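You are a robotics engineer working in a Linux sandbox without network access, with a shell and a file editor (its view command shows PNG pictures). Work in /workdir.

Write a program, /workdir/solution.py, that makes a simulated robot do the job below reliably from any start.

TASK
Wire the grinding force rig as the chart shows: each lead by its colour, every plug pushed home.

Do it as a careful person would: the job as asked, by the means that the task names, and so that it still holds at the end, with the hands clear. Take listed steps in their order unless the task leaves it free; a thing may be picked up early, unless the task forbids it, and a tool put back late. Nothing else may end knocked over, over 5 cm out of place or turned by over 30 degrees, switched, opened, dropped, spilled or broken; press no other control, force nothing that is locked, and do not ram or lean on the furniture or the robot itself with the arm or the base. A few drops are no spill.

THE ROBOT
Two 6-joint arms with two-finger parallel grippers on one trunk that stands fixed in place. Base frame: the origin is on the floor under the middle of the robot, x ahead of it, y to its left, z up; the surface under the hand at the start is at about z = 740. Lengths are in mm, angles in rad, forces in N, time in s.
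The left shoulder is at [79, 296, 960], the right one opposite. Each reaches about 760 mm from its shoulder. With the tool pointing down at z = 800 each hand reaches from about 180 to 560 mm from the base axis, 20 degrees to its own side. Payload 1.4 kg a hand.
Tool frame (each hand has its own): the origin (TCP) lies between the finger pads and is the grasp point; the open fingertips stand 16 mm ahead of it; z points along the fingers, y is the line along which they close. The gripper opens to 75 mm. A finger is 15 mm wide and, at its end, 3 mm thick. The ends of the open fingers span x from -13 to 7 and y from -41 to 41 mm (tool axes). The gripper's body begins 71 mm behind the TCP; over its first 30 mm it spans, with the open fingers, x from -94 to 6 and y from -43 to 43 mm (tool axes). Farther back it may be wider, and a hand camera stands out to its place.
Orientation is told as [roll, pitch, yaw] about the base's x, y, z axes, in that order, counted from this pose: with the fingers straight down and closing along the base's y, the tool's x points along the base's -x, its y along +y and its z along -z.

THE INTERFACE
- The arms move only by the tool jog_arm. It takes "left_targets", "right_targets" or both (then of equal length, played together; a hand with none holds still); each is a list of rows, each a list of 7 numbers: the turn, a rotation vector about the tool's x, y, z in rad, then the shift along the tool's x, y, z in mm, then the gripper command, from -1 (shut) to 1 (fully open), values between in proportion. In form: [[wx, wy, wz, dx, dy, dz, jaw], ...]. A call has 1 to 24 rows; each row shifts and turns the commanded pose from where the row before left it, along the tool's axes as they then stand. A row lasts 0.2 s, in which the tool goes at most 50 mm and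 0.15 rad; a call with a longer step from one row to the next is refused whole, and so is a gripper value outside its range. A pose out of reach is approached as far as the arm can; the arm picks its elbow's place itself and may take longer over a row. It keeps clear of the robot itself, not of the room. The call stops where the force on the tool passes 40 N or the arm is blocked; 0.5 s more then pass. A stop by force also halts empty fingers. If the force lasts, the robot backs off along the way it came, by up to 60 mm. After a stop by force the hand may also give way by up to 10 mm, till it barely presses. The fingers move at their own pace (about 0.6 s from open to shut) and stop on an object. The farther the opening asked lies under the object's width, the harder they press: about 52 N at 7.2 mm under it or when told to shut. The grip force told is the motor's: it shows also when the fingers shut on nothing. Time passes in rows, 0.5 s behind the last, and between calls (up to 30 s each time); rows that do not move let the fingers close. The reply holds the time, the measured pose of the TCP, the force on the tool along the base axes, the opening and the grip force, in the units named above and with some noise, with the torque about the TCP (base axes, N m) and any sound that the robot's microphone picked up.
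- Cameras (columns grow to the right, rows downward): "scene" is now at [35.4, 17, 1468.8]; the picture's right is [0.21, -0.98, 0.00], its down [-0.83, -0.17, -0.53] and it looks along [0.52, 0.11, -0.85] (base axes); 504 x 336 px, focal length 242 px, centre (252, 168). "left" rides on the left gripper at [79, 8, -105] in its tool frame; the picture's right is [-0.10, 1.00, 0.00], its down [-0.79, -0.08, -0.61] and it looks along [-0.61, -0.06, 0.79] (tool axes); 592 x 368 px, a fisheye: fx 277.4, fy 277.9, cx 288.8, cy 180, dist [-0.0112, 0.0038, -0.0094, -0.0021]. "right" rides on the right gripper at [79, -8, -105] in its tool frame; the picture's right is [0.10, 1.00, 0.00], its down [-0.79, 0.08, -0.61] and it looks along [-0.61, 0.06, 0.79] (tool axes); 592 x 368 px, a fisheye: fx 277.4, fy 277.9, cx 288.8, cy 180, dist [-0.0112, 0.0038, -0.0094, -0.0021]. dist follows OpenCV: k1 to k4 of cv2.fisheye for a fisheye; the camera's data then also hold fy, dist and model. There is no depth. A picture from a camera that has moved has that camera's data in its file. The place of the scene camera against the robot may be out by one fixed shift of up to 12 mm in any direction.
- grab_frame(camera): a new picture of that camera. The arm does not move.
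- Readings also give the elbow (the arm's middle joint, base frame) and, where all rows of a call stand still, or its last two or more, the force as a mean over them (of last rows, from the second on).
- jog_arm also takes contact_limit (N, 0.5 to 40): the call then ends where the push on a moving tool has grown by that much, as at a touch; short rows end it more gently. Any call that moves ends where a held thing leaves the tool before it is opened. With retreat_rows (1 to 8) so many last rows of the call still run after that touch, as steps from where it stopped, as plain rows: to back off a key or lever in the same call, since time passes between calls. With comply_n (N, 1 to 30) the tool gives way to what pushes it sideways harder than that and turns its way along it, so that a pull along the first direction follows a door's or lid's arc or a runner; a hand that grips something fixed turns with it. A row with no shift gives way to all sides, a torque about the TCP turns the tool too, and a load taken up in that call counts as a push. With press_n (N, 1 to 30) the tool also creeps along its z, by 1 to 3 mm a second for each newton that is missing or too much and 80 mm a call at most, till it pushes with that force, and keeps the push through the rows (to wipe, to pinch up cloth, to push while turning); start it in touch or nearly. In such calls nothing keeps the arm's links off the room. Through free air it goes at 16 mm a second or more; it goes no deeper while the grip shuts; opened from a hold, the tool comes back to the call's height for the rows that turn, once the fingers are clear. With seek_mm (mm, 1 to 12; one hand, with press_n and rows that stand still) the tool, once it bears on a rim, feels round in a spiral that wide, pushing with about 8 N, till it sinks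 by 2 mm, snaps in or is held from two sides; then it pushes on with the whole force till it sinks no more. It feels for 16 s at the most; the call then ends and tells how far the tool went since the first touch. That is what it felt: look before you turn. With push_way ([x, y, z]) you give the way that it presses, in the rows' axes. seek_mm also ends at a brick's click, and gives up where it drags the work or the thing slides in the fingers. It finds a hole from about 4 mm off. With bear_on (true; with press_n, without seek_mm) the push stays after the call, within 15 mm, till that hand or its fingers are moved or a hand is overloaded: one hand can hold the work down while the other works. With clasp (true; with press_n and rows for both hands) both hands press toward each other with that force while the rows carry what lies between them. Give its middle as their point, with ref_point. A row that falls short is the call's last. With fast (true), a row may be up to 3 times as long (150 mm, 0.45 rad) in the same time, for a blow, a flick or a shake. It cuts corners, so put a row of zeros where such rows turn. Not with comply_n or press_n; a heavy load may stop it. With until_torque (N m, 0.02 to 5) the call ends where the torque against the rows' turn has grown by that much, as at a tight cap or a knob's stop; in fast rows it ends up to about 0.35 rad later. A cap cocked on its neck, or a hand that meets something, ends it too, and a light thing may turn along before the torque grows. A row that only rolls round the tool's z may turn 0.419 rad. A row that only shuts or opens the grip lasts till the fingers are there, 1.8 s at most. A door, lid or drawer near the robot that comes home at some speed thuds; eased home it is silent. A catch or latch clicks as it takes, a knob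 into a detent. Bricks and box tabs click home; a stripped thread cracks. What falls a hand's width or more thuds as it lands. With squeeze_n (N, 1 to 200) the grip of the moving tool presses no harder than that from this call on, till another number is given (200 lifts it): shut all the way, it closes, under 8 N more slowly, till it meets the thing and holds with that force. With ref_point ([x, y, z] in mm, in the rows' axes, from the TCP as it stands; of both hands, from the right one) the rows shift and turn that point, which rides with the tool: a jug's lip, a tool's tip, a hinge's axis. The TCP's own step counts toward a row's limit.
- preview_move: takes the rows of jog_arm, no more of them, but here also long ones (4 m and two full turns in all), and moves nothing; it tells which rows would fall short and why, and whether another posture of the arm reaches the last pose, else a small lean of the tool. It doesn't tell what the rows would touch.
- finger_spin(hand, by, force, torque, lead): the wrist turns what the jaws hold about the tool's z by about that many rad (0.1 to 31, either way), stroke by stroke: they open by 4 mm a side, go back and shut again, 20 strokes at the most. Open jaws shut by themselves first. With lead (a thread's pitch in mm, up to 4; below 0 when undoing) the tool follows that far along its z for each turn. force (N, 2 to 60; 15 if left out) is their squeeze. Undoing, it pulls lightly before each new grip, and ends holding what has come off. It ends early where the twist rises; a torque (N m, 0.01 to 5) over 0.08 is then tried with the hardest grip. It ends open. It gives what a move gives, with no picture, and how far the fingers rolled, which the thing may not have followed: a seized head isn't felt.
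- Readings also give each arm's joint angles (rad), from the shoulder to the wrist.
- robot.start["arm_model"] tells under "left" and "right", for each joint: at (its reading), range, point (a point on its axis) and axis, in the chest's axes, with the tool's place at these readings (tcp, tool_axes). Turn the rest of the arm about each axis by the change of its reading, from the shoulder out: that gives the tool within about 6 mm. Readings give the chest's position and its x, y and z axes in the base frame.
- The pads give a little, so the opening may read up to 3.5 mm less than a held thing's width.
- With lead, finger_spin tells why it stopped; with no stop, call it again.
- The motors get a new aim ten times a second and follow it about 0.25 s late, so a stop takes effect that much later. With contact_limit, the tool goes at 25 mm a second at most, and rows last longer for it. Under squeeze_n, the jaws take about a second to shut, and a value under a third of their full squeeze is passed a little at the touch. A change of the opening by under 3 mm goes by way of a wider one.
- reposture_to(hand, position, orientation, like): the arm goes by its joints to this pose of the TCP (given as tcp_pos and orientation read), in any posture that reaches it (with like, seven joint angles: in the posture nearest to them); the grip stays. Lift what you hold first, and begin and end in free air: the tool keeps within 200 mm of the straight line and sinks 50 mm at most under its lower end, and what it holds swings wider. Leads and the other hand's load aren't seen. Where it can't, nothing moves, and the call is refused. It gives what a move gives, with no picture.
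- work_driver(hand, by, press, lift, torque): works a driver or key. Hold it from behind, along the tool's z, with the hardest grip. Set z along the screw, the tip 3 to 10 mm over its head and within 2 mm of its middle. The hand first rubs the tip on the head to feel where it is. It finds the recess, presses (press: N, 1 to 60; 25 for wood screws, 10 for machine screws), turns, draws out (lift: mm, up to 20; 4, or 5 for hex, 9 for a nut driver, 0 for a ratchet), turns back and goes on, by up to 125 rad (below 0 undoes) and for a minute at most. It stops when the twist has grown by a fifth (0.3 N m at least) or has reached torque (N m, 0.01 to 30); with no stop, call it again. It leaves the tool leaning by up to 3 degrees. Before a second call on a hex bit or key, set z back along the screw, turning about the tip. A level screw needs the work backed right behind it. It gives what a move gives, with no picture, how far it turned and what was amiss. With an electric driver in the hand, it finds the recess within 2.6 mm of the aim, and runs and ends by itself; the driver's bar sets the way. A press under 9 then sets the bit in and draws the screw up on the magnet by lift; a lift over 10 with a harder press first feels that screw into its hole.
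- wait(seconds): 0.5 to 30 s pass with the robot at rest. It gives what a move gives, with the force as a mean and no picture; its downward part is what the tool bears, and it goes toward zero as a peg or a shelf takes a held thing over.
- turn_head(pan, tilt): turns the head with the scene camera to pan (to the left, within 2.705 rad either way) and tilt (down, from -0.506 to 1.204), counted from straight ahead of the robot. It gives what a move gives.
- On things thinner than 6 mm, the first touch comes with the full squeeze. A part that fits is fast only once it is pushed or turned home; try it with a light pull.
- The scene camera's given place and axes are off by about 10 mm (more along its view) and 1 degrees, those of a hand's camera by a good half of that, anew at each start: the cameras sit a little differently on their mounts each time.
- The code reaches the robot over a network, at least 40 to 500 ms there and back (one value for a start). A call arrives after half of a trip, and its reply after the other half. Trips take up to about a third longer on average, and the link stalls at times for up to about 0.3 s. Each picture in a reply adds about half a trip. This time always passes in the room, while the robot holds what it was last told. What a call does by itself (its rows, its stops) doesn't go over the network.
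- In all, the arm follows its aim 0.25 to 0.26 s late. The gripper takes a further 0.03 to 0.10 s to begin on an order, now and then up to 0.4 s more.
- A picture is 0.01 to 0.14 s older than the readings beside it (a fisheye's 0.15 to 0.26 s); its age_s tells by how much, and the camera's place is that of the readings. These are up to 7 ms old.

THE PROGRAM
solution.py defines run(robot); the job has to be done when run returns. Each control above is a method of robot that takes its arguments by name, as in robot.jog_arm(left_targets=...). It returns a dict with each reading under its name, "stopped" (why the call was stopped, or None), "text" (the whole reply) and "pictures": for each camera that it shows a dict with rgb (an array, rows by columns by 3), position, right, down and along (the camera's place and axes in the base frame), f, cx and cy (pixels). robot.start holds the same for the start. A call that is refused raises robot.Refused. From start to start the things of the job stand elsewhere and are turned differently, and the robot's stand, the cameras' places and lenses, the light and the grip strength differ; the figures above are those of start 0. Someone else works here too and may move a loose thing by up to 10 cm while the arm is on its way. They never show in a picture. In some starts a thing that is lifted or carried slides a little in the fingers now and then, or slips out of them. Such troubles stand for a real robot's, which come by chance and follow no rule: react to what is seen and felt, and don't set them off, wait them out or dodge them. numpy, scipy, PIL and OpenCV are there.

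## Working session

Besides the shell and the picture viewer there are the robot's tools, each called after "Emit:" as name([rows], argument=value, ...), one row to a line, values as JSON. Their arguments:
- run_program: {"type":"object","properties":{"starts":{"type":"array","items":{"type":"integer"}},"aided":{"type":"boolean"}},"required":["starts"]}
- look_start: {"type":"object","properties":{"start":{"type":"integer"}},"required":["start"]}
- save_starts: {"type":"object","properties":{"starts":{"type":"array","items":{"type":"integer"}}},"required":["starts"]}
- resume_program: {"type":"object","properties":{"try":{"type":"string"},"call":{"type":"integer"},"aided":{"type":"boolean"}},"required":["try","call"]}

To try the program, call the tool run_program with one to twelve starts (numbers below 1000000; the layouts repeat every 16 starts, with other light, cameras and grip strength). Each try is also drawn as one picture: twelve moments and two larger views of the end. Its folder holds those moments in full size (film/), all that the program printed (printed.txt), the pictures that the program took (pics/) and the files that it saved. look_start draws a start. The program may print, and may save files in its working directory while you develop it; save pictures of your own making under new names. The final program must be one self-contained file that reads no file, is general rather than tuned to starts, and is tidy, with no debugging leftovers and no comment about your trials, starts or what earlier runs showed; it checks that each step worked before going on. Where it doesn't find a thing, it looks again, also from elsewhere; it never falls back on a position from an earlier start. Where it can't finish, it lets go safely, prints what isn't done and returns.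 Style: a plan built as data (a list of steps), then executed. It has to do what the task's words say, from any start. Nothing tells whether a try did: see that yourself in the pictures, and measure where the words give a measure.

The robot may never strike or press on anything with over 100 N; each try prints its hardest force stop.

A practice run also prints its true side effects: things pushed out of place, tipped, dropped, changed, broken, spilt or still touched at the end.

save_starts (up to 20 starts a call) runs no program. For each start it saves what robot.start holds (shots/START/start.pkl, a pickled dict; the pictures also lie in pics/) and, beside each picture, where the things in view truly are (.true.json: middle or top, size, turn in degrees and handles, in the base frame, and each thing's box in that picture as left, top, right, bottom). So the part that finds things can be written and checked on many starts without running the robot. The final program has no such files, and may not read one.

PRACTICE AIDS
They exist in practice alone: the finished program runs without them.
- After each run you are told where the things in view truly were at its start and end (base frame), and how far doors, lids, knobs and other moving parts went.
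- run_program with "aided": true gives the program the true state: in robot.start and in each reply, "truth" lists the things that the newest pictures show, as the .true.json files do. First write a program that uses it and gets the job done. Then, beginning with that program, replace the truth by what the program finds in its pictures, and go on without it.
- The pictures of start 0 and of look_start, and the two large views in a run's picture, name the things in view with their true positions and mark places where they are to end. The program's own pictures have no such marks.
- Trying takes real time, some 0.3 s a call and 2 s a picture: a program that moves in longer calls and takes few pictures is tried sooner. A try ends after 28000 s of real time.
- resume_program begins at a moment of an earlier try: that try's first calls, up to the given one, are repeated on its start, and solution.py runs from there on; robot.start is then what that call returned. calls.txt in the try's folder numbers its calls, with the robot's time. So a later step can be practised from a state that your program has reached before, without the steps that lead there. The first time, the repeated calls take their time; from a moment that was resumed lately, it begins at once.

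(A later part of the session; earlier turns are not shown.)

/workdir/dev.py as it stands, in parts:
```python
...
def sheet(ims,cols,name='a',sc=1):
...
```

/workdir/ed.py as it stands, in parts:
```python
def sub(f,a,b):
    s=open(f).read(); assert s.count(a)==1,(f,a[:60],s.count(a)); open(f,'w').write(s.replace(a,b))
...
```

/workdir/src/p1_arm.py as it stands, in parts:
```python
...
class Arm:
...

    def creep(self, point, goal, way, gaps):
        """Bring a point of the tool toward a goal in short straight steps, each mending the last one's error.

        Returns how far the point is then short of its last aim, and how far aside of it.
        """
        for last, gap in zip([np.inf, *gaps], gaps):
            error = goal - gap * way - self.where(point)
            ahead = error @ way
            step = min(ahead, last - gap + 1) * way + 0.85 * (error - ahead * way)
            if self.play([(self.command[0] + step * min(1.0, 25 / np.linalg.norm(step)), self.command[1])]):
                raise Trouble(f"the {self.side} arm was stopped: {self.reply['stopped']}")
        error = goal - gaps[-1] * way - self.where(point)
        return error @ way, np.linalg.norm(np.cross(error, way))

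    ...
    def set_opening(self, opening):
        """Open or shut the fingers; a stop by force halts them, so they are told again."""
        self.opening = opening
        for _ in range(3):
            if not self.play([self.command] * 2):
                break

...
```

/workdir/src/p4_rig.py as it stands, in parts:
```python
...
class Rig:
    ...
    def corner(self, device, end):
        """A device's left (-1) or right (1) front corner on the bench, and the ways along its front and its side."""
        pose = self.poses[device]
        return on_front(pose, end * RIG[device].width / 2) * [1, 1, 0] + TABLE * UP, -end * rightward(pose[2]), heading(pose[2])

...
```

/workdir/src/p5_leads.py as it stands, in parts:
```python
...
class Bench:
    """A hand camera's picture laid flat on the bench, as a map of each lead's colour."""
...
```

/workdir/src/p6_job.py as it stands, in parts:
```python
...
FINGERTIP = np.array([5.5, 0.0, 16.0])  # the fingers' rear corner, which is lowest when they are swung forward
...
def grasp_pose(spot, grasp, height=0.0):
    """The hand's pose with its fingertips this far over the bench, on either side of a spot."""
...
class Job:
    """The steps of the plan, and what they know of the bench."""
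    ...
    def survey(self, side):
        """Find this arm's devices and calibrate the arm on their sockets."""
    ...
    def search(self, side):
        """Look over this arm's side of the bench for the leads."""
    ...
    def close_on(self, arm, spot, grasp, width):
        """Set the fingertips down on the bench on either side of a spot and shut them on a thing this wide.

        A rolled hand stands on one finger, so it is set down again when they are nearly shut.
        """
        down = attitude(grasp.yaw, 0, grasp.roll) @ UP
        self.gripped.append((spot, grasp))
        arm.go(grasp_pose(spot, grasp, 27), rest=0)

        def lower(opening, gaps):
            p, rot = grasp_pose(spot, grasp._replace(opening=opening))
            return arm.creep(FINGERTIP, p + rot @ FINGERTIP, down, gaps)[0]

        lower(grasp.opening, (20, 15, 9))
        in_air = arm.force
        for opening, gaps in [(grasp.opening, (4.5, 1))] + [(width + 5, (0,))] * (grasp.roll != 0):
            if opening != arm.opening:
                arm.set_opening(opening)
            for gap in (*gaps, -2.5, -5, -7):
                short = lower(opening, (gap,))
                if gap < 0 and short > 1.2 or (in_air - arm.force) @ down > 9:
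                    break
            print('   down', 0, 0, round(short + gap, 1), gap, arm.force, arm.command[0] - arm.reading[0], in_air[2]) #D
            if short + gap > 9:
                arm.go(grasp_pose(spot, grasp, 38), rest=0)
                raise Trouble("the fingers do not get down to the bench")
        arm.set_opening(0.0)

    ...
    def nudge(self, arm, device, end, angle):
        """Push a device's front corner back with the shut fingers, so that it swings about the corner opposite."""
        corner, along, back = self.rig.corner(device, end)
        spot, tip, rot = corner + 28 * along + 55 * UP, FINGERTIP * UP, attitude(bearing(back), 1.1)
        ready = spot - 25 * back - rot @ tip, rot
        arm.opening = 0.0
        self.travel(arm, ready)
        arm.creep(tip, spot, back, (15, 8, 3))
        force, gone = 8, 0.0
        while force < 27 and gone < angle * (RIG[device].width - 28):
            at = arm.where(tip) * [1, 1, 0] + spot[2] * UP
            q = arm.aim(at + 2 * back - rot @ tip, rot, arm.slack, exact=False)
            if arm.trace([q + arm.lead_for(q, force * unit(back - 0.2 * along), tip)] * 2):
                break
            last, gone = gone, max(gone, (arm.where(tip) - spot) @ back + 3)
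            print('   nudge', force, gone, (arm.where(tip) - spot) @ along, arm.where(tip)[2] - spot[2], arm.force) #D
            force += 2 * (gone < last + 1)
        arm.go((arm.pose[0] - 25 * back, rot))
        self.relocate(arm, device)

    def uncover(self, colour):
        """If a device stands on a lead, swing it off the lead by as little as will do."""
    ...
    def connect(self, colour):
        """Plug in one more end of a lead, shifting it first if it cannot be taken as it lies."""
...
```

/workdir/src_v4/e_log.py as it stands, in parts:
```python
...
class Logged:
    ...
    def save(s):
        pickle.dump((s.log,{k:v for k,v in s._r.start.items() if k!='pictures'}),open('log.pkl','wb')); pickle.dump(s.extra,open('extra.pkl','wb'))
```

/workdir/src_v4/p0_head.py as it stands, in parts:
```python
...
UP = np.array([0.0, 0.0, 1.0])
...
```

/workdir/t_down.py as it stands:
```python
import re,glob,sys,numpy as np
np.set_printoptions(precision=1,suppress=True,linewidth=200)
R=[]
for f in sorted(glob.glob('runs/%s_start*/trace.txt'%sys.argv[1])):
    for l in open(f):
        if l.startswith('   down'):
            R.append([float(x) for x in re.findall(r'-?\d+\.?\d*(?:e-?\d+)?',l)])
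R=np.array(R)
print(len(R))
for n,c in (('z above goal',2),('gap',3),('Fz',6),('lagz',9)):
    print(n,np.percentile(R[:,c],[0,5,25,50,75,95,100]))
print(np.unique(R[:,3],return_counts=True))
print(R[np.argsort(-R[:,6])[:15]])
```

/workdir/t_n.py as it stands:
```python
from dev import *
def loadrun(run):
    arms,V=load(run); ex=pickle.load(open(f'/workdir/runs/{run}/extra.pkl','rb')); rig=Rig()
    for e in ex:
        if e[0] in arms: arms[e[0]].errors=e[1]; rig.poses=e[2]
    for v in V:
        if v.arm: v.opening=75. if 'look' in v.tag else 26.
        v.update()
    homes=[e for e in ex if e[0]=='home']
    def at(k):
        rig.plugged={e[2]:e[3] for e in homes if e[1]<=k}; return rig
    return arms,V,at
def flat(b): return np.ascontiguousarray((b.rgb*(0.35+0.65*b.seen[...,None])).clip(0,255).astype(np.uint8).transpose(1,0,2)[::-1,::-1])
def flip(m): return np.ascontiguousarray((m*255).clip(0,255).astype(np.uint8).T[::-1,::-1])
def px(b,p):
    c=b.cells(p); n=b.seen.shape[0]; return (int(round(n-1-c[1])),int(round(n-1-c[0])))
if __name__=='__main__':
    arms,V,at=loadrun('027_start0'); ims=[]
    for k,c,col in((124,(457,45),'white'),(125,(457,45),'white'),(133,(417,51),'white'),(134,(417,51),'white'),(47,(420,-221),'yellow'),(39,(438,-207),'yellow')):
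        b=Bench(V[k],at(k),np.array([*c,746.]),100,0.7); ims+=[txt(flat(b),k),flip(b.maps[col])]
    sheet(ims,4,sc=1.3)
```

Emit:
run_program(starts=[52,68,61])

```text
start 52: the program ran to its end; ended at 1272 s after 1000 calls; force stops 0; side effects: none; picture: runs/041_start52/film.png
truly, at the start (base frame, mm): red lead middle [523.0, 335.0, 742.0]; red plug middle [565.0, 536.0, 746.0], turned -11.0 degrees; red plug middle [481.0, 135.0, 746.0], turned -12.0 degrees; green lead middle [419.0, 265.0, 742.0]; green plug middle [420.0, 469.0, 746.0], turned 0.0 degrees; green plug middle [418.0, 60.0, 746.0], turned 0.0 degrees; blue lead middle [354.0, 337.0, 742.0]; blue plug middle [392.0, 538.0, 746.0], turned -11.0 degrees; blue plug middle [315.0, 136.0, 746.0], turned -11.0 degrees; white lead middle [350.0, -122.0, 742.0]; white plug middle [343.0, 22.0, 746.0], turned 3.0 degrees; white plug middle [358.0, -267.0, 746.0], turned 3.0 degrees; yellow lead middle [385.0, -54.0, 742.0]; yellow plug middle [375.0, 90.0, 746.0], turned 4.0 degrees; yellow plug middle [394.0, -199.0, 746.0], turned 4.0 degrees; logger middle [576.0, -83.0, 782.0], turned -87.0 degrees
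truly, at the end (base frame, mm): red lead middle [463.0, 346.0, 750.0]; red plug middle [468.0, 479.0, 750.0], turned 105.0 degrees; red plug middle [360.0, 281.0, 747.0], turned -38.0 degrees; green lead middle [436.0, 223.0, 756.0]; green plug middle [545.0, 352.0, 781.0], turned -53.0 degrees; green plug middle [512.0, 114.0, 779.0], turned 94.0 degrees; blue lead middle [438.0, 257.0, 761.0]; blue plug middle [569.0, 315.0, 781.0], turned -60.0 degrees; blue plug middle [513.0, 203.0, 780.0], turned 93.0 degrees; white lead middle [425.0, -8.0, 768.0]; white plug middle [511.0, 43.0, 780.0], turned -87.0 degrees; white plug middle [499.0, -51.0, 780.0], turned 93.0 degrees; yellow lead middle [453.0, -208.0, 766.0]; yellow plug middle [502.0, -121.0, 779.0], turned -82.0 degrees; yellow plug middle [543.0, -255.0, 779.0], turned 139.0 degrees; force plate middle [604.0, 391.0, 790.0], turned -57.0 degrees
TROUBLE connect ('red',) socket B of the amplifier is not where it was
TROUBLE connect ('red',) socket B of the amplifier is not where it was
TROUBLE connect ('red',) socket B of the amplifier is not where it was
TROUBLE connect ('red',) socket B of the amplifier is not where it was
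TROUBLE connect ('red',) socket B of the amplifier is not where it was
TROUBLE connect ('red',) no end of the red lead can be taken
TROUBLE connect ('red',) socket B of the amplifier is not where it was
TROUBLE connect ('red',) socket B of the amplifier is not where it was
Traceback (most recent call last):
  File "solution.py", line 1704, in run
    try: _run(robot)
         ~~~~^^^^^^^
  File "solution.py", line 1677, in run
    job.execute(plan + [Step(job.inspect, (side,), 2) for side in sorted(job.surveyed)])
    ~~~~~~~~~~~^^^^^^^^^^^^^^^^^^^^^^^^^^^^^^^^^^^^^^^^^^^^^^^^^^^^^^^^^^^^^^^^^^^^^^^^^
  File "solution.py", line 1660, in execute
    action(*arguments)
    ~~~~~~^^^^^^^^^^^^
  File "solution.py", line 1630, in connect
    self.shift(arm, bench, colour, plug)
    ~~~~~~~~~~^^^^^^^^^^^^^^^^^^^^^^^^^^
  File "solution.py", line 1432, in shift
    self.close_on(arm, pinch.spot, pinch.grasp, 5 if pinch.reach else PLUG_WIDTH)
    ~~~~~~~~~~~~~^^^^^^^^^^^^^^^^^^^^^^^^^^^^^^^^^^^^^^^^^^^^^^^^^^^^^^^^^^^^^^^^
  File "solution.py", line 1315, in close_on
    lower(grasp.opening, (20, 15, 9))
    ~~~~~^^^^^^^^^^^^^^^^^^^^^^^^^^^^
  File "solution.py", line 1313, in lower
    return arm.creep(FINGERTIP, p + rot @ FINGERTIP, down, gaps)[0]
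           ~~~~~~~~~^^^^^^^^^^^^^^^^^^^^^^^^^^^^^^^^^^^^^^^^^^^^
  File "solution.py", line 277, in creep
    if self.play([(self.command[0] + step * min(1.0, 25 / np.linalg.norm(step)), self.command[1])]):
       ~~~~~~~~~^^^^^^^^^^^^^^^^^^^^^^^^^^^^^^^^^^^^^^^^^^^^^^^^^^^^^^^^^^^^^^^^^^^^^^^^^^^^^^^^^^^
  File "solution.py", line 247, in play
    self.take_reply(self.robot.jog_arm(**{self.side + "_targets": rows[first:first + 24]}))
                    ~~~~~~~~~~~~~~~~~~^^^^^^^^^^^^^^^^^^^^^^^^^^^^^^^^^^^^^^^^^^^^^^^^^^^^
  File "solution.py", line 1694, in jog_arm
    if s.n>1000: raise RuntimeError('dev budget')
                 ^^^^^^^^^^^^^^^^^^^^^^^^^^^^^^^^
RuntimeError: dev budget
real 1934 cpu 62 pics 214

start 68: the program ran to its end; ended at 1142 s after 1000 calls; force stops 0; side effects: fr red a is still touched; picture: runs/041_start68/film.png
truly, at the start (base frame, mm): red lead middle [523.0, 335.0, 742.0]; red plug middle [565.0, 536.0, 746.0], turned -11.0 degrees; red plug middle [481.0, 135.0, 746.0], turned -12.0 degrees; green lead middle [419.0, 265.0, 742.0]; green plug middle [420.0, 469.0, 746.0], turned 0.0 degrees; green plug middle [418.0, 60.0, 746.0], turned 0.0 degrees; blue lead middle [354.0, 337.0, 742.0]; blue plug middle [392.0, 538.0, 746.0], turned -11.0 degrees; blue plug middle [315.0, 136.0, 746.0], turned -11.0 degrees; white lead middle [350.0, -122.0, 742.0]; white plug middle [343.0, 22.0, 746.0], turned 3.0 degrees; white plug middle [358.0, -267.0, 746.0], turned 3.0 degrees; yellow lead middle [385.0, -54.0, 742.0]; yellow plug middle [375.0, 90.0, 746.0], turned 4.0 degrees; yellow plug middle [394.0, -199.0, 746.0], turned 4.0 degrees; logger middle [576.0, -83.0, 782.0], turned -87.0 degrees
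truly, at the end (base frame, mm): red lead middle [471.0, 264.0, 752.0]; red plug middle [469.0, 274.0, 780.0], turned -27.0 degrees; red plug middle [513.0, 158.0, 779.0], turned 96.0 degrees; green lead middle [399.0, 157.0, 751.0]; green plug middle [462.0, 294.0, 747.0], turned -69.0 degrees; green plug middle [511.0, 113.0, 780.0], turned 94.0 degrees; blue lead middle [467.0, 243.0, 763.0]; blue plug middle [513.0, 203.0, 780.0], turned 90.0 degrees; white lead middle [425.0, -6.0, 770.0]; white plug middle [511.0, 44.0, 780.0], turned -89.0 degrees; white plug middle [499.0, -52.0, 780.0], turned 94.0 degrees; yellow lead middle [452.0, -208.0, 770.0]; yellow plug middle [503.0, -122.0, 780.0], turned -86.0 degrees; yellow plug middle [542.0, -255.0, 780.0], turned 101.0 degrees; force plate middle [595.0, 334.0, 790.0], turned -21.0 degrees; amplifier middle [618.0, 122.0, 782.0], turned -91.0 degrees
TROUBLE connect ('red',) socket B of the amplifier is not where it was
TROUBLE connect ('red',) socket B of the amplifier is not where it was
TROUBLE connect ('red',) socket B of the amplifier is not where it was
TROUBLE connect ('red',) socket B of the amplifier is not where it was
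TROUBLE connect ('red',) socket B of the amplifier is not where it was
TROUBLE connect ('red',) socket B of the amplifier is not where it was
TROUBLE connect ('red',) socket B of the amplifier is not where it was
TROUBLE connect ('red',) socket B of the amplifier is not where it was
TROUBLE connect ('red',) socket X of the force plate is not where it was
TROUBLE connect ('red',) socket X of the force plate is not where it was
Traceback (most recent call last):
  File "solution.py", line 1704, in run
    try: _run(robot)
         ~~~~^^^^^^^
  File "solution.py", line 1677, in run
    job.execute(plan + [Step(job.inspect, (side,), 2) for side in sorted(job.surveyed)])
    ~~~~~~~~~~~^^^^^^^^^^^^^^^^^^^^^^^^^^^^^^^^^^^^^^^^^^^^^^^^^^^^^^^^^^^^^^^^^^^^^^^^^
  File "solution.py", line 1660, in execute
    action(*arguments)
    ~~~~~~^^^^^^^^^^^^
  File "solution.py", line 1622, in connect
    self.plug_in(arm, hold, colour, socket)
    ~~~~~~~~~~~~^^^^^^^^^^^^^^^^^^^^^^^^^^^
  File "solution.py", line 1569, in plug_in
    hold = self.sight_socket(arm, hold, socket, roll, gap)[1]
           ~~~~~~~~~~~~~~~~~^^^^^^^^^^^^^^^^^^^^^^^^^^^^^^
  File "solution.py", line 1496, in sight_socket
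    arm.creep(hold.tip, goal, heading(yaw), (gap + 3, gap))
    ~~~~~~~~~^^^^^^^^^^^^^^^^^^^^^^^^^^^^^^^^^^^^^^^^^^^^^^
  File "solution.py", line 277, in creep
    if self.play([(self.command[0] + step * min(1.0, 25 / np.linalg.norm(step)), self.command[1])]):
       ~~~~~~~~~^^^^^^^^^^^^^^^^^^^^^^^^^^^^^^^^^^^^^^^^^^^^^^^^^^^^^^^^^^^^^^^^^^^^^^^^^^^^^^^^^^^
  File "solution.py", line 247, in play
    self.take_reply(self.robot.jog_arm(**{self.side + "_targets": rows[first:first + 24]}))
                    ~~~~~~~~~~~~~~~~~~^^^^^^^^^^^^^^^^^^^^^^^^^^^^^^^^^^^^^^^^^^^^^^^^^^^^
  File "solution.py", line 1694, in jog_arm
    if s.n>1000: raise RuntimeError('dev budget')
                 ^^^^^^^^^^^^^^^^^^^^^^^^^^^^^^^^
RuntimeError: dev budget
real 1939 cpu 68 pics 225

start 61: the program ran to its end; ended at 687 s after 560 calls; force stops 2, the hardest at 40 N; side effects: none; picture: runs/041_start61/film.png
truly, at the start (base frame, mm): red lead middle [439.0, 369.0, 742.0]; red plug middle [445.0, 574.0, 746.0], turned -2.0 degrees; red plug middle [433.0, 165.0, 746.0], turned -2.0 degrees; green lead middle [337.0, 218.0, 742.0]; green plug middle [381.0, 417.0, 746.0], turned -12.0 degrees; green plug middle [293.0, 18.0, 746.0], turned -12.0 degrees; blue lead middle [236.0, 218.0, 742.0]; blue plug middle [242.0, 423.0, 746.0], turned -1.0 degrees; blue plug middle [231.0, 13.0, 746.0], turned -2.0 degrees; white lead middle [394.0, -63.0, 742.0]; white plug middle [407.0, 81.0, 746.0], turned -5.0 degrees; white plug middle [382.0, -207.0, 746.0], turned -5.0 degrees; yellow lead middle [316.0, -102.0, 742.0]; yellow plug middle [357.0, 37.0, 746.0], turned -16.0 degrees; yellow plug middle [276.0, -241.0, 746.0], turned -16.0 degrees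; amplifier middle [558.0, 145.0, 782.0], turned -92.0 degrees
truly, at the end (base frame, mm): red lead middle [364.0, 273.0, 758.0]; red plug middle [467.0, 398.0, 779.0], turned -59.0 degrees; red plug middle [454.0, 184.0, 779.0], turned 92.0 degrees; green lead middle [375.0, 232.0, 761.0]; green plug middle [488.0, 359.0, 779.0], turned -58.0 degrees; green plug middle [452.0, 139.0, 780.0], turned 91.0 degrees; blue lead middle [378.0, 266.0, 762.0]; blue plug middle [509.0, 319.0, 779.0], turned -61.0 degrees; blue plug middle [456.0, 229.0, 780.0], turned 91.0 degrees; white lead middle [395.0, -5.0, 769.0]; white plug middle [450.0, 70.0, 780.0], turned -89.0 degrees; white plug middle [487.0, -43.0, 780.0], turned 95.0 degrees; yellow lead middle [445.0, -188.0, 764.0]; yellow plug middle [490.0, -113.0, 779.0], turned -83.0 degrees; yellow plug middle [541.0, -230.0, 779.0], turned 83.0 degrees; force plate middle [550.0, 391.0, 789.0], turned -62.0 degrees
   ASTRAY [  3.59   3.28 -23.17] [227.84  24.49 794.07] 415
TROUBLE connect ('blue',) the left arm did not get to [228.  24. 794.]
   ASTRAY [  3.74   4.53 -21.68] [227.91  25.21 794.07] 419
TROUBLE connect ('blue',) the left arm did not get to [228.  25. 794.]
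real 1241 cpu 39 pics 115
```

```bash
cd /workdir && for s in 52 68; do grep -v lag runs/041_start$s/trace.txt | cut -c1-170 | sed -n 3,14p; done; python3 - <<'E'
from t_n import *
arms,V,at=loadrun('041_start52')
for k,v in enumerate(V):
    if 'uncover' in v.tag:
        rig=at(k); c=rig.corner('force plate',-1); b=Bench(v,rig,c[0]+6*UP,130,0.6)
        steps = np.arange(0, 100.0)[:, None]; corner,along,back=c
        lines = corner+np.array([steps * along - 8 * back, steps * back - 8 * along, -0.3 * steps * (along + back)])
        print(k,b.at(b.maps['red'],lines).max(1))
        im=flat(b)
        for p in lines.reshape(-1,3): cv2.circle(im,px(b,p),0,(0,255,0),-1)
        sheet([im,flip(b.maps['red'])],2,sc=1.5); break
E
grep -h '!.*reach' runs/041*/trace.txt | cut -c1-220
```

```text
right 10 24 [0.23 0.77 0.98 1.66] {'force plate': array([559.58, 355.16,   0.58]), 'amplifier': array([524.81, 123.81,  -0.01]), 'logger': array([514.09, -84.83,   0.05])
{'red': [([479.0, 134.0], -101, 0.73), ([561.0, 533.0], 79, 0.67)], 'green': [([417.0, 62.0], -90, 0.68), ([417.0, 467.0], 90, 0.64)], 'blue': [([390.0, 536.0], 79, 0.76)
   UNDER force plate -1 0.11 pic 24
   nudge 8 1.9226385723547779 -0.9248699011224952 2.0443508650578224 [-8.8 -6.6  1.2]
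   nudge 8 2.252904732159778 -1.3443901918287509 1.8445403729992904 [-11.1  -7.3   2.8]
   nudge 10 3.346709856963028 -2.4756398033256404 2.814277746827088 [-10.5  -8.1   0.9]
   nudge 10 3.6326491231783113 -2.590499819198859 2.7033394557220163 [-13.   -8.9   2.8]
   nudge 12 4.102801792334484 -2.7203734633653474 2.803574218775111 [-14.3 -10.7   3.3]
   nudge 14 4.523435874958951 -3.0494823532873285 3.100630646985792 [-15.1 -11.4   3.2]
   nudge 16 5.135210478723394 -3.41053177090103 3.5995125108307775 [-17.  -13.5   2.2]
   nudge 18 5.378970948679027 -3.5773914398875726 3.8039530083194677 [-16.5 -13.9   2.5]
   nudge 20 5.671866414141167 -3.598772215289585 4.09587840830261 [-19.5 -17.    3. ]
right 10 21 [0.3  0.63 0.86 1.73] {'force plate': array([559.27, 354.69,   0.58]), 'amplifier': array([526.6 , 123.17,  -0.01]), 'heat probe': array([ 555.54, -251.86,   
{'red': [([477.0, 132.0], -100, 0.71), ([561.0, 532.0], 79, 0.66)], 'green': [([418.0, 466.0], 89, 0.69), ([418.0, 61.0], -90, 0.62)], 'blue': [([391.0, 536.0], 80, 0.74)
red ('amplifier', 'B') [477.98 131.88 746.  ] -102 0.7570049 call 55 pic 25
   clutter [np.int64(0), np.int64(0), np.int64(0)] 1200.0 False
   near -1.9 -0.1 -0.6 0.7635589
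   down 0 0 0.6 -2.5 [-0.2  1.5  5.8] [-4.16  0.61 -8.94] 1.2
   down 0 0 0.3 -2.5 [-2.1  0.5  4.5] [ -4.82   0.97 -11.51] 1.2
   hold 1.25 0.5 2.58
   hold 0.5 -0.5 1.99
   ring score 0.03
   hold 0.5 -0.75 1.78
   ring score 0.03
24 [0.87 0.96 0.02]
      ! 415 left hand out of reach, approached as far as the arm can: row 8 (row 8: the arm would meet the robot's body; short by 6.0 mm and 0.105 rad)
      ! 419 left hand out of reach, approached as far as the arm can: row 7 (row 7: the arm would meet the robot's body; short by 7.0 mm and 0.105 rad)
      ! 425 left hand out of reach, approached as far as the arm can: row 10 (row 10: the arm would meet the robot's body; short by 13.0 mm and 0.0 rad)
```

View /workdir/v/a.png

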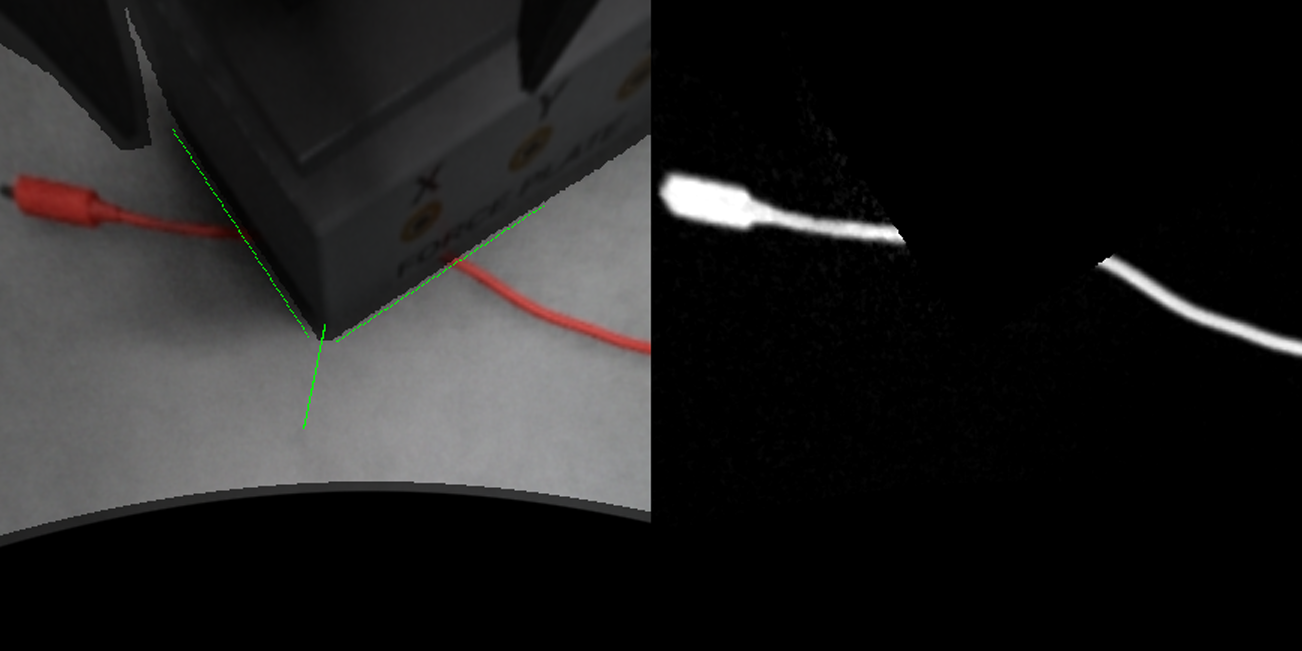

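```bash
cd /workdir && grep -v lag runs/041_start52/trace.txt | cut -c1-170 | sed -n 14,40p;  grep -v lag runs/041_start61/trace.txt | grep -B3 -A3 'stopped' | cut -c1-200; python3 t_down.py 041
```

```text
   nudge 20 5.671866414141167 -3.598772215289585 4.09587840830261 [-19.5 -17.    3. ]
      ! 67 stopped in row 2 (left hand): the arm was blocked (hand on something outside); the commanded pose is now the measured one
   relocate force plate
   moved [ 0.27 10.85 -0.07]
   UNDER force plate -1 0.11 pic 28
   nudge 8 1.8900217215415158 -0.3639180428600975 3.8952870375003386 [-9.4 -6.7 -0.9]
   nudge 8 3.016671602141062 -1.1817511229542899 3.740064188962947 [-9.9 -7.3 -0.7]
   nudge 8 3.1564447213025613 -1.3119715144060575 3.633981376669908 [-12.5  -9.9   1.8]
   nudge 10 3.28879516964672 -1.3301317770549412 3.9147198589967047 [-10.   -9.    2.3]
   nudge 12 3.686371019760544 -1.559196917491083 4.60795569063248 [-13.  -10.8   0.4]
   nudge 14 4.261904748747769 -1.9320735489454497 4.90153514493295 [-14.1 -10.8   1.1]
   nudge 16 4.686836759397093 -2.308871304402714 5.301162284275165 [-15.5 -12.8   1. ]
   nudge 18 5.0562784004580745 -2.468665410690592 5.379586415167296 [-17.4 -14.3   1.2]
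   nudge 20 5.438122157794236 -2.71496670468457 5.682765838255932 [-18.6 -16.3   1.5]
   nudge 22 5.79331869605957 -3.1190438266252842 6.586533293716457 [-21.5 -17.1  -0.3]
      ! 91 stopped in row 2 (left hand): the arm was blocked; the commanded pose is now the measured one
   relocate force plate
   moved [ 2.59 17.25 -0.12]
red ('amplifier', 'B') [479.27 134.1  746.  ] -101 0.7383753 call 102 pic 33
   clutter [np.int64(0), np.int64(0), np.int64(0)] 1200.0 False
red ('force plate', 'X') [561.48 536.26 746.  ] 79 0.73934567 call 104 pic 34
   clutter [np.int64(0), np.int64(0), np.int64(0)] 1200.0 False
   SHIFT red (np.float64(42.12933801674873), Pinch(cost=np.float64(21.0), spot=array([479.27, 134.1 , 746.  ]), yaw=np.float64(-1.7675019400955898), reach=0.0, grasp=Gras
   down 0 0 -0.2 -2.5 [-2.6  1.8  2.9] [ 6.    2.4  -2.98] 1.3
   down 0 0 -0.1 -2.5 [-4.   1.2  4.6] [ 6.58  2.44 -4.4 ] 1.3
   width 12.5
red ('amplifier', 'B') [442.65 148.88 746.  ] -101 0.76725566 call 126 pic 37
   clutter [np.int64(0), np.int64(0), np.int64(0)] 64.08437 False
   near 8.6 5.5 -0.1 0.7794267
   down 0 0 4.8 -2.5 [-2.8  8.3 16.8] [ -1.63   1.35 -28.68] 0.6
      ! 451 stopped in row 1 (left hand): the force on the tool passed its limit at 40 N (the readings are from after the stop); the commanded pose is now the measured one
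   hold 0.75 0.75 2.89
   hold 0.0 0.0 2.01
   ring score 0.5
--
   clutter [np.int64(0), np.int64(0), np.int64(0)] 69.28135 False
   near 5.6 -0.6 0.7 0.8063873
   down 0 0 2.8 -2.5 [-6.1 -8.  21.5] [ -0.37  -1.61 -12.16] 2.3
      ! 522 stopped in row 1 (left hand): the force on the tool passed its limit at 40 N (the readings are from after the stop); the commanded pose is now the measured one
   hold -0.25 0.25 2.52
   hold 0.0 0.0 2.42
   ring score 0.48
91
z above goal [-1.2 -0.6  0.1  0.8  3.3  4.8  6.1]
gap [-2.5 -2.5 -2.5 -2.5 -2.5 -2.5  0. ]
Fz [ 1.   1.9  4.   5.6  8.6 14.1 21.5]
lagz [-32.6 -16.1 -12.   -8.7  -6.7  -3.9  -1.3]
(array([-2.5,  0. ]), array([89,  2]))
[[  0.    0.    2.8  -2.5  -6.1  -8.   21.5  -0.4  -1.6 -12.2   2.3]
 [  0.    0.    4.5  -2.5  -2.5  -0.1  18.    0.    0.3 -12.1   1.3]
 [  0.    0.    5.   -2.5  -3.1   4.1  17.5   1.1  -2.3 -13.9   0.6]
 [  0.    0.    4.8  -2.5  -2.8   8.3  16.8  -1.6   1.4 -28.7   0.6]
 [  0.    0.    4.8  -2.5  -2.1   7.4  14.5  -0.1  -0.5 -18.4   1.3]
 [  0.    0.    2.6  -2.5  -2.5  -3.7  13.6   0.9   4.6  -6.5   2.2]
 [  0.    0.    3.6   0.    2.   -1.7  12.9  -5.5   3.6 -15.9   0.2]
 [  0.    0.    2.8  -2.5  -1.3   2.6  11.8  -2.7   2.4  -9.2   1.3]
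 [  0.    0.    3.8  -2.5  -5.7   2.2  11.7   1.6  -0.7  -8.8   0.9]
 [  0.    0.    2.7  -2.5  -2.2  -2.   11.6   1.5   4.2  -7.2   1.9]
 [  0.    0.    6.1  -2.5  -1.2   1.6  11.4  -1.3   1.6 -32.6   0.4]
 [  0.    0.    3.4  -2.5   0.8  -3.2  11.1  -4.3   3.4 -13.5   0.2]
 [  0.    0.    3.4  -2.5  -1.7  -0.2  10.5   2.2   4.7 -14.    0.4]
 [  0.    0.    3.5  -2.5   2.1   2.7  10.3  -9.9  -1.3 -21.1   0.6]
 [  0.    0.    2.9  -2.5  -1.8   3.5  10.1   5.4   1.9  -5.8   0.7]]
```

```bash
cd /workdir && python3 - <<'E'
from ed import *
sub('src/p5_leads.py','''        steps = np.arange(0, 100.0)[:, None]
        lines = np.array([steps * along - 8 * back, steps * back - 8 * along, -0.3 * steps * (along + back)])''',
'''        steps = np.arange(-14, 120.0)[:, None]
        lines = np.array([steps * along - 14 * back, steps * back - 14 * along, -0.25 * abs(steps) * (along + back)])''')
sub('src/p6_job.py','back - 0.2 * along','back - 0.33 * along')
sub('src/p1_arm.py','''    def creep(self, point, goal, way, gaps):
''','''    def creep(self, point, goal, way, gaps, last=np.inf):
''')
sub('src/p1_arm.py','''zip([np.inf, *gaps], gaps)''','''zip([last, *gaps], gaps)''')
s=open('src/p6_job.py').read()
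a=s.index('        def lower(opening, gaps):\n'); b=s.index("            print('   down', 0, 0")
s=s[:a]+'''        def lower(opening, *steps):
            p, rot = grasp_pose(spot, grasp._replace(opening=opening))
            return arm.creep(FINGERTIP, p + rot @ FINGERTIP, down, *steps)[0]

        lower(grasp.opening, (20, 14, 8))
        in_air = arm.force
        for opening, gaps in [(grasp.opening, (4, 1))] + [(width + 5, (1,))] * (grasp.roll != 0):
            if opening != arm.opening:
                arm.set_opening(opening)
            for gap in (*gaps, -2, -4.5, -7):
                short = lower(opening, (gap,), gap + 3)
                if short > (1.2 if gap < 0 else 3.5) or (in_air - arm.force) @ down > 9:
                    break
'''+s[b:]
open('src/p6_job.py','w').write(s)
E
cat > src/e_unc.py <<'E'
def _exp(robot):
    job=Job(robot); job.survey('left'); job.search('left'); job.uncover('red'); job.connect('red'); job.connect('red')
def run(robot):
    robot=Logged(robot); import sys; robot.out=sys.stdout;  sys.stdout=open('trace.txt','w',buffering=1)
    try: _exp(robot)
    except Exception: traceback.print_exc()
    robot.save(); sys.stdout=robot.out
E
./mk.sh unc
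```

```text
(no output)
```

Emit:
run_program(starts=[4,36,52,68], aided=true)

```text
start 4: the program ran to its end; ended at 206 s after 177 calls; force stops 1, the hardest at 40 N; side effects: none; picture: runs/042_start4/film.png
truly, at the start (base frame, mm): red lead middle [523.0, 335.0, 742.0]; red plug middle [565.0, 536.0, 746.0], turned -11.0 degrees; red plug middle [481.0, 135.0, 746.0], turned -12.0 degrees; green lead middle [419.0, 265.0, 742.0]; green plug middle [420.0, 469.0, 746.0], turned 0.0 degrees; green plug middle [418.0, 60.0, 746.0], turned 0.0 degrees; blue lead middle [354.0, 337.0, 742.0]; blue plug middle [392.0, 538.0, 746.0], turned -11.0 degrees; blue plug middle [315.0, 136.0, 746.0], turned -11.0 degrees; white lead middle [350.0, -122.0, 742.0]; white plug middle [343.0, 22.0, 746.0], turned 3.0 degrees; white plug middle [358.0, -267.0, 746.0], turned 3.0 degrees; yellow lead middle [385.0, -54.0, 742.0]; yellow plug middle [375.0, 90.0, 746.0], turned 4.0 degrees; yellow plug middle [394.0, -199.0, 746.0], turned 4.0 degrees; logger middle [576.0, -83.0, 782.0], turned -87.0 degrees
truly, at the end (base frame, mm): red lead middle [524.0, 336.0, 742.0]; red plug middle [565.0, 537.0, 746.0], turned -11.0 degrees; red plug middle [481.0, 136.0, 746.0], turned -12.0 degrees; green lead middle [419.0, 265.0, 742.0]; green plug middle [420.0, 469.0, 746.0], turned 0.0 degrees; green plug middle [418.0, 60.0, 746.0], turned 0.0 degrees; blue lead middle [354.0, 337.0, 742.0]; blue plug middle [315.0, 136.0, 746.0], turned -11.0 degrees; white lead middle [350.0, -122.0, 742.0]; white plug middle [343.0, 22.0, 746.0], turned 3.0 degrees; white plug middle [358.0, -267.0, 746.0], turned 3.0 degrees; yellow lead middle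 [385.0, -54.0, 742.0]; yellow plug middle [375.0, 90.0, 746.0], turned 4.0 degrees; yellow plug middle [394.0, -199.0, 746.0], turned 4.0 degrees; force plate middle [615.0, 406.0, 790.0], turned -68.0 degrees; amplifier middle [618.0, 122.0, 782.0], turned -91.0 degrees
Traceback (most recent call last):
  File "solution.py", line 1704, in run
    try: _exp(robot)
         ~~~~^^^^^^^
  File "solution.py", line 1701, in _exp
    job=Job(robot); job.survey('left'); job.search('left'); job.uncover('red'); job.connect('red'); job.connect('red')
                                                            ~~~~~~~~~~~^^^^^^^
  File "solution.py", line 1482, in uncover
    raise Trouble(f"the {device} stands on the {colour} lead")
<run_path>.Trouble: the force plate stands on the red lead

start 36: the program ran to its end; ended at 214 s after 180 calls; force stops 0; side effects: none; picture: runs/042_start36/film.png
truly, at the start (base frame, mm): red lead middle [523.0, 335.0, 742.0]; red plug middle [565.0, 536.0, 746.0], turned -11.0 degrees; red plug middle [481.0, 135.0, 746.0], turned -12.0 degrees; green lead middle [419.0, 265.0, 742.0]; green plug middle [420.0, 469.0, 746.0], turned 0.0 degrees; green plug middle [418.0, 60.0, 746.0], turned 0.0 degrees; blue lead middle [354.0, 337.0, 742.0]; blue plug middle [392.0, 538.0, 746.0], turned -11.0 degrees; blue plug middle [315.0, 136.0, 746.0], turned -11.0 degrees; white lead middle [350.0, -122.0, 742.0]; white plug middle [343.0, 22.0, 746.0], turned 3.0 degrees; white plug middle [358.0, -267.0, 746.0], turned 3.0 degrees; yellow lead middle [385.0, -54.0, 742.0]; yellow plug middle [375.0, 90.0, 746.0], turned 4.0 degrees; yellow plug middle [394.0, -199.0, 746.0], turned 4.0 degrees; logger middle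 [576.0, -83.0, 782.0], turned -87.0 degrees
truly, at the end (base frame, mm): red lead middle [533.0, 355.0, 742.0]; red plug middle [572.0, 556.0, 746.0], turned -1.0 degrees; red plug middle [485.0, 156.0, 746.0], turned -15.0 degrees; green lead middle [419.0, 265.0, 742.0]; green plug middle [420.0, 469.0, 746.0], turned 0.0 degrees; green plug middle [418.0, 60.0, 746.0], turned 0.0 degrees; blue lead middle [354.0, 337.0, 742.0]; blue plug middle [392.0, 538.0, 746.0], turned -11.0 degrees; blue plug middle [315.0, 136.0, 746.0], turned -11.0 degrees; white lead middle [350.0, -122.0, 742.0]; white plug middle [343.0, 22.0, 746.0], turned 3.0 degrees; white plug middle [358.0, -267.0, 746.0], turned 3.0 degrees; yellow lead middle [385.0, -54.0, 742.0]; yellow plug middle [375.0, 90.0, 746.0], turned 4.0 degrees; yellow plug middle [394.0, -199.0, 746.0], turned 4.0 degrees; force plate middle [622.0, 416.0, 790.0], turned -76.0 degrees
Traceback (most recent call last):
  File "solution.py", line 1704, in run
    try: _exp(robot)
         ~~~~^^^^^^^
  File "solution.py", line 1701, in _exp
    job=Job(robot); job.survey('left'); job.search('left'); job.uncover('red'); job.connect('red'); job.connect('red')
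                                                            ~~~~~~~~~~~^^^^^^^
  File "solution.py", line 1482, in uncover
    raise Trouble(f"the {device} stands on the {colour} lead")
<run_path>.Trouble: the force plate stands on the red lead

start 52: the program ran to its end; ended at 152 s after 116 calls; force stops 0; side effects: none; picture: runs/042_start52/film.png
truly, at the start (base frame, mm): red lead middle [523.0, 335.0, 742.0]; red plug middle [565.0, 536.0, 746.0], turned -11.0 degrees; red plug middle [481.0, 135.0, 746.0], turned -12.0 degrees; green lead middle [419.0, 265.0, 742.0]; green plug middle [420.0, 469.0, 746.0], turned 0.0 degrees; green plug middle [418.0, 60.0, 746.0], turned 0.0 degrees; blue lead middle [354.0, 337.0, 742.0]; blue plug middle [392.0, 538.0, 746.0], turned -11.0 degrees; blue plug middle [315.0, 136.0, 746.0], turned -11.0 degrees; white lead middle [350.0, -122.0, 742.0]; white plug middle [343.0, 22.0, 746.0], turned 3.0 degrees; white plug middle [358.0, -267.0, 746.0], turned 3.0 degrees; yellow lead middle [385.0, -54.0, 742.0]; yellow plug middle [375.0, 90.0, 746.0], turned 4.0 degrees; yellow plug middle [394.0, -199.0, 746.0], turned 4.0 degrees; logger middle [576.0, -83.0, 782.0], turned -87.0 degrees
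truly, at the end (base frame, mm): red lead middle [536.0, 364.0, 742.0]; red plug middle [573.0, 562.0, 746.0], turned 4.0 degrees; red plug middle [487.0, 165.0, 746.0], turned -15.0 degrees; green lead middle [419.0, 265.0, 742.0]; green plug middle [420.0, 469.0, 746.0], turned 0.0 degrees; green plug middle [418.0, 60.0, 746.0], turned 0.0 degrees; blue lead middle [354.0, 337.0, 742.0]; blue plug middle [392.0, 538.0, 746.0], turned -11.0 degrees; blue plug middle [315.0, 136.0, 746.0], turned -11.0 degrees; white lead middle [350.0, -122.0, 742.0]; white plug middle [343.0, 22.0, 746.0], turned 3.0 degrees; white plug middle [358.0, -267.0, 746.0], turned 3.0 degrees; yellow lead middle [385.0, -54.0, 742.0]; yellow plug middle [375.0, 90.0, 746.0], turned 4.0 degrees; yellow plug middle [394.0, -199.0, 746.0], turned 4.0 degrees; force plate middle [626.0, 421.0, 790.0], turned -80.0 degrees
Traceback (most recent call last):
  File "solution.py", line 1704, in run
    try: _exp(robot)
         ~~~~^^^^^^^
  File "solution.py", line 1701, in _exp
    job=Job(robot); job.survey('left'); job.search('left'); job.uncover('red'); job.connect('red'); job.connect('red')
                                                            ~~~~~~~~~~~^^^^^^^
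  File "solution.py", line 1482, in uncover
    raise Trouble(f"the {device} stands on the {colour} lead")
<run_path>.Trouble: the force plate stands on the red lead

start 68: the program ran to its end; ended at 210 s after 180 calls; force stops 1, the hardest at 40 N; side effects: none; picture: runs/042_start68/film.png
truly, at the start (base frame, mm): red lead middle [523.0, 335.0, 742.0]; red plug middle [565.0, 536.0, 746.0], turned -11.0 degrees; red plug middle [481.0, 135.0, 746.0], turned -12.0 degrees; green lead middle [419.0, 265.0, 742.0]; green plug middle [420.0, 469.0, 746.0], turned 0.0 degrees; green plug middle [418.0, 60.0, 746.0], turned 0.0 degrees; blue lead middle [354.0, 337.0, 742.0]; blue plug middle [392.0, 538.0, 746.0], turned -11.0 degrees; blue plug middle [315.0, 136.0, 746.0], turned -11.0 degrees; white lead middle [350.0, -122.0, 742.0]; white plug middle [343.0, 22.0, 746.0], turned 3.0 degrees; white plug middle [358.0, -267.0, 746.0], turned 3.0 degrees; yellow lead middle [385.0, -54.0, 742.0]; yellow plug middle [375.0, 90.0, 746.0], turned 4.0 degrees; yellow plug middle [394.0, -199.0, 746.0], turned 4.0 degrees; logger middle [576.0, -83.0, 782.0], turned -87.0 degrees
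truly, at the end (base frame, mm): red lead middle [534.0, 359.0, 742.0]; red plug middle [570.0, 559.0, 746.0], turned 2.0 degrees; red plug middle [486.0, 160.0, 746.0], turned -15.0 degrees; green lead middle [419.0, 265.0, 742.0]; green plug middle [420.0, 469.0, 746.0], turned 0.0 degrees; green plug middle [418.0, 60.0, 746.0], turned 0.0 degrees; blue lead middle [354.0, 337.0, 742.0]; blue plug middle [392.0, 538.0, 746.0], turned -11.0 degrees; blue plug middle [315.0, 136.0, 746.0], turned -11.0 degrees; white lead middle [350.0, -122.0, 742.0]; white plug middle [343.0, 22.0, 746.0], turned 3.0 degrees; white plug middle [358.0, -267.0, 746.0], turned 3.0 degrees; yellow lead middle [385.0, -54.0, 742.0]; yellow plug middle [375.0, 90.0, 746.0], turned 4.0 degrees; yellow plug middle [394.0, -199.0, 746.0], turned 4.0 degrees; force plate middle [624.0, 418.0, 790.0], turned -78.0 degrees
Traceback (most recent call last):
  File "solution.py", line 1704, in run
    try: _exp(robot)
         ~~~~^^^^^^^
  File "solution.py", line 1701, in _exp
    job=Job(robot); job.survey('left'); job.search('left'); job.uncover('red'); job.connect('red'); job.connect('red')
                                                            ~~~~~~~~~~~^^^^^^^
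  File "solution.py", line 1482, in uncover
    raise Trouble(f"the {device} stands on the {colour} lead")
<run_path>.Trouble: the force plate stands on the red lead
```

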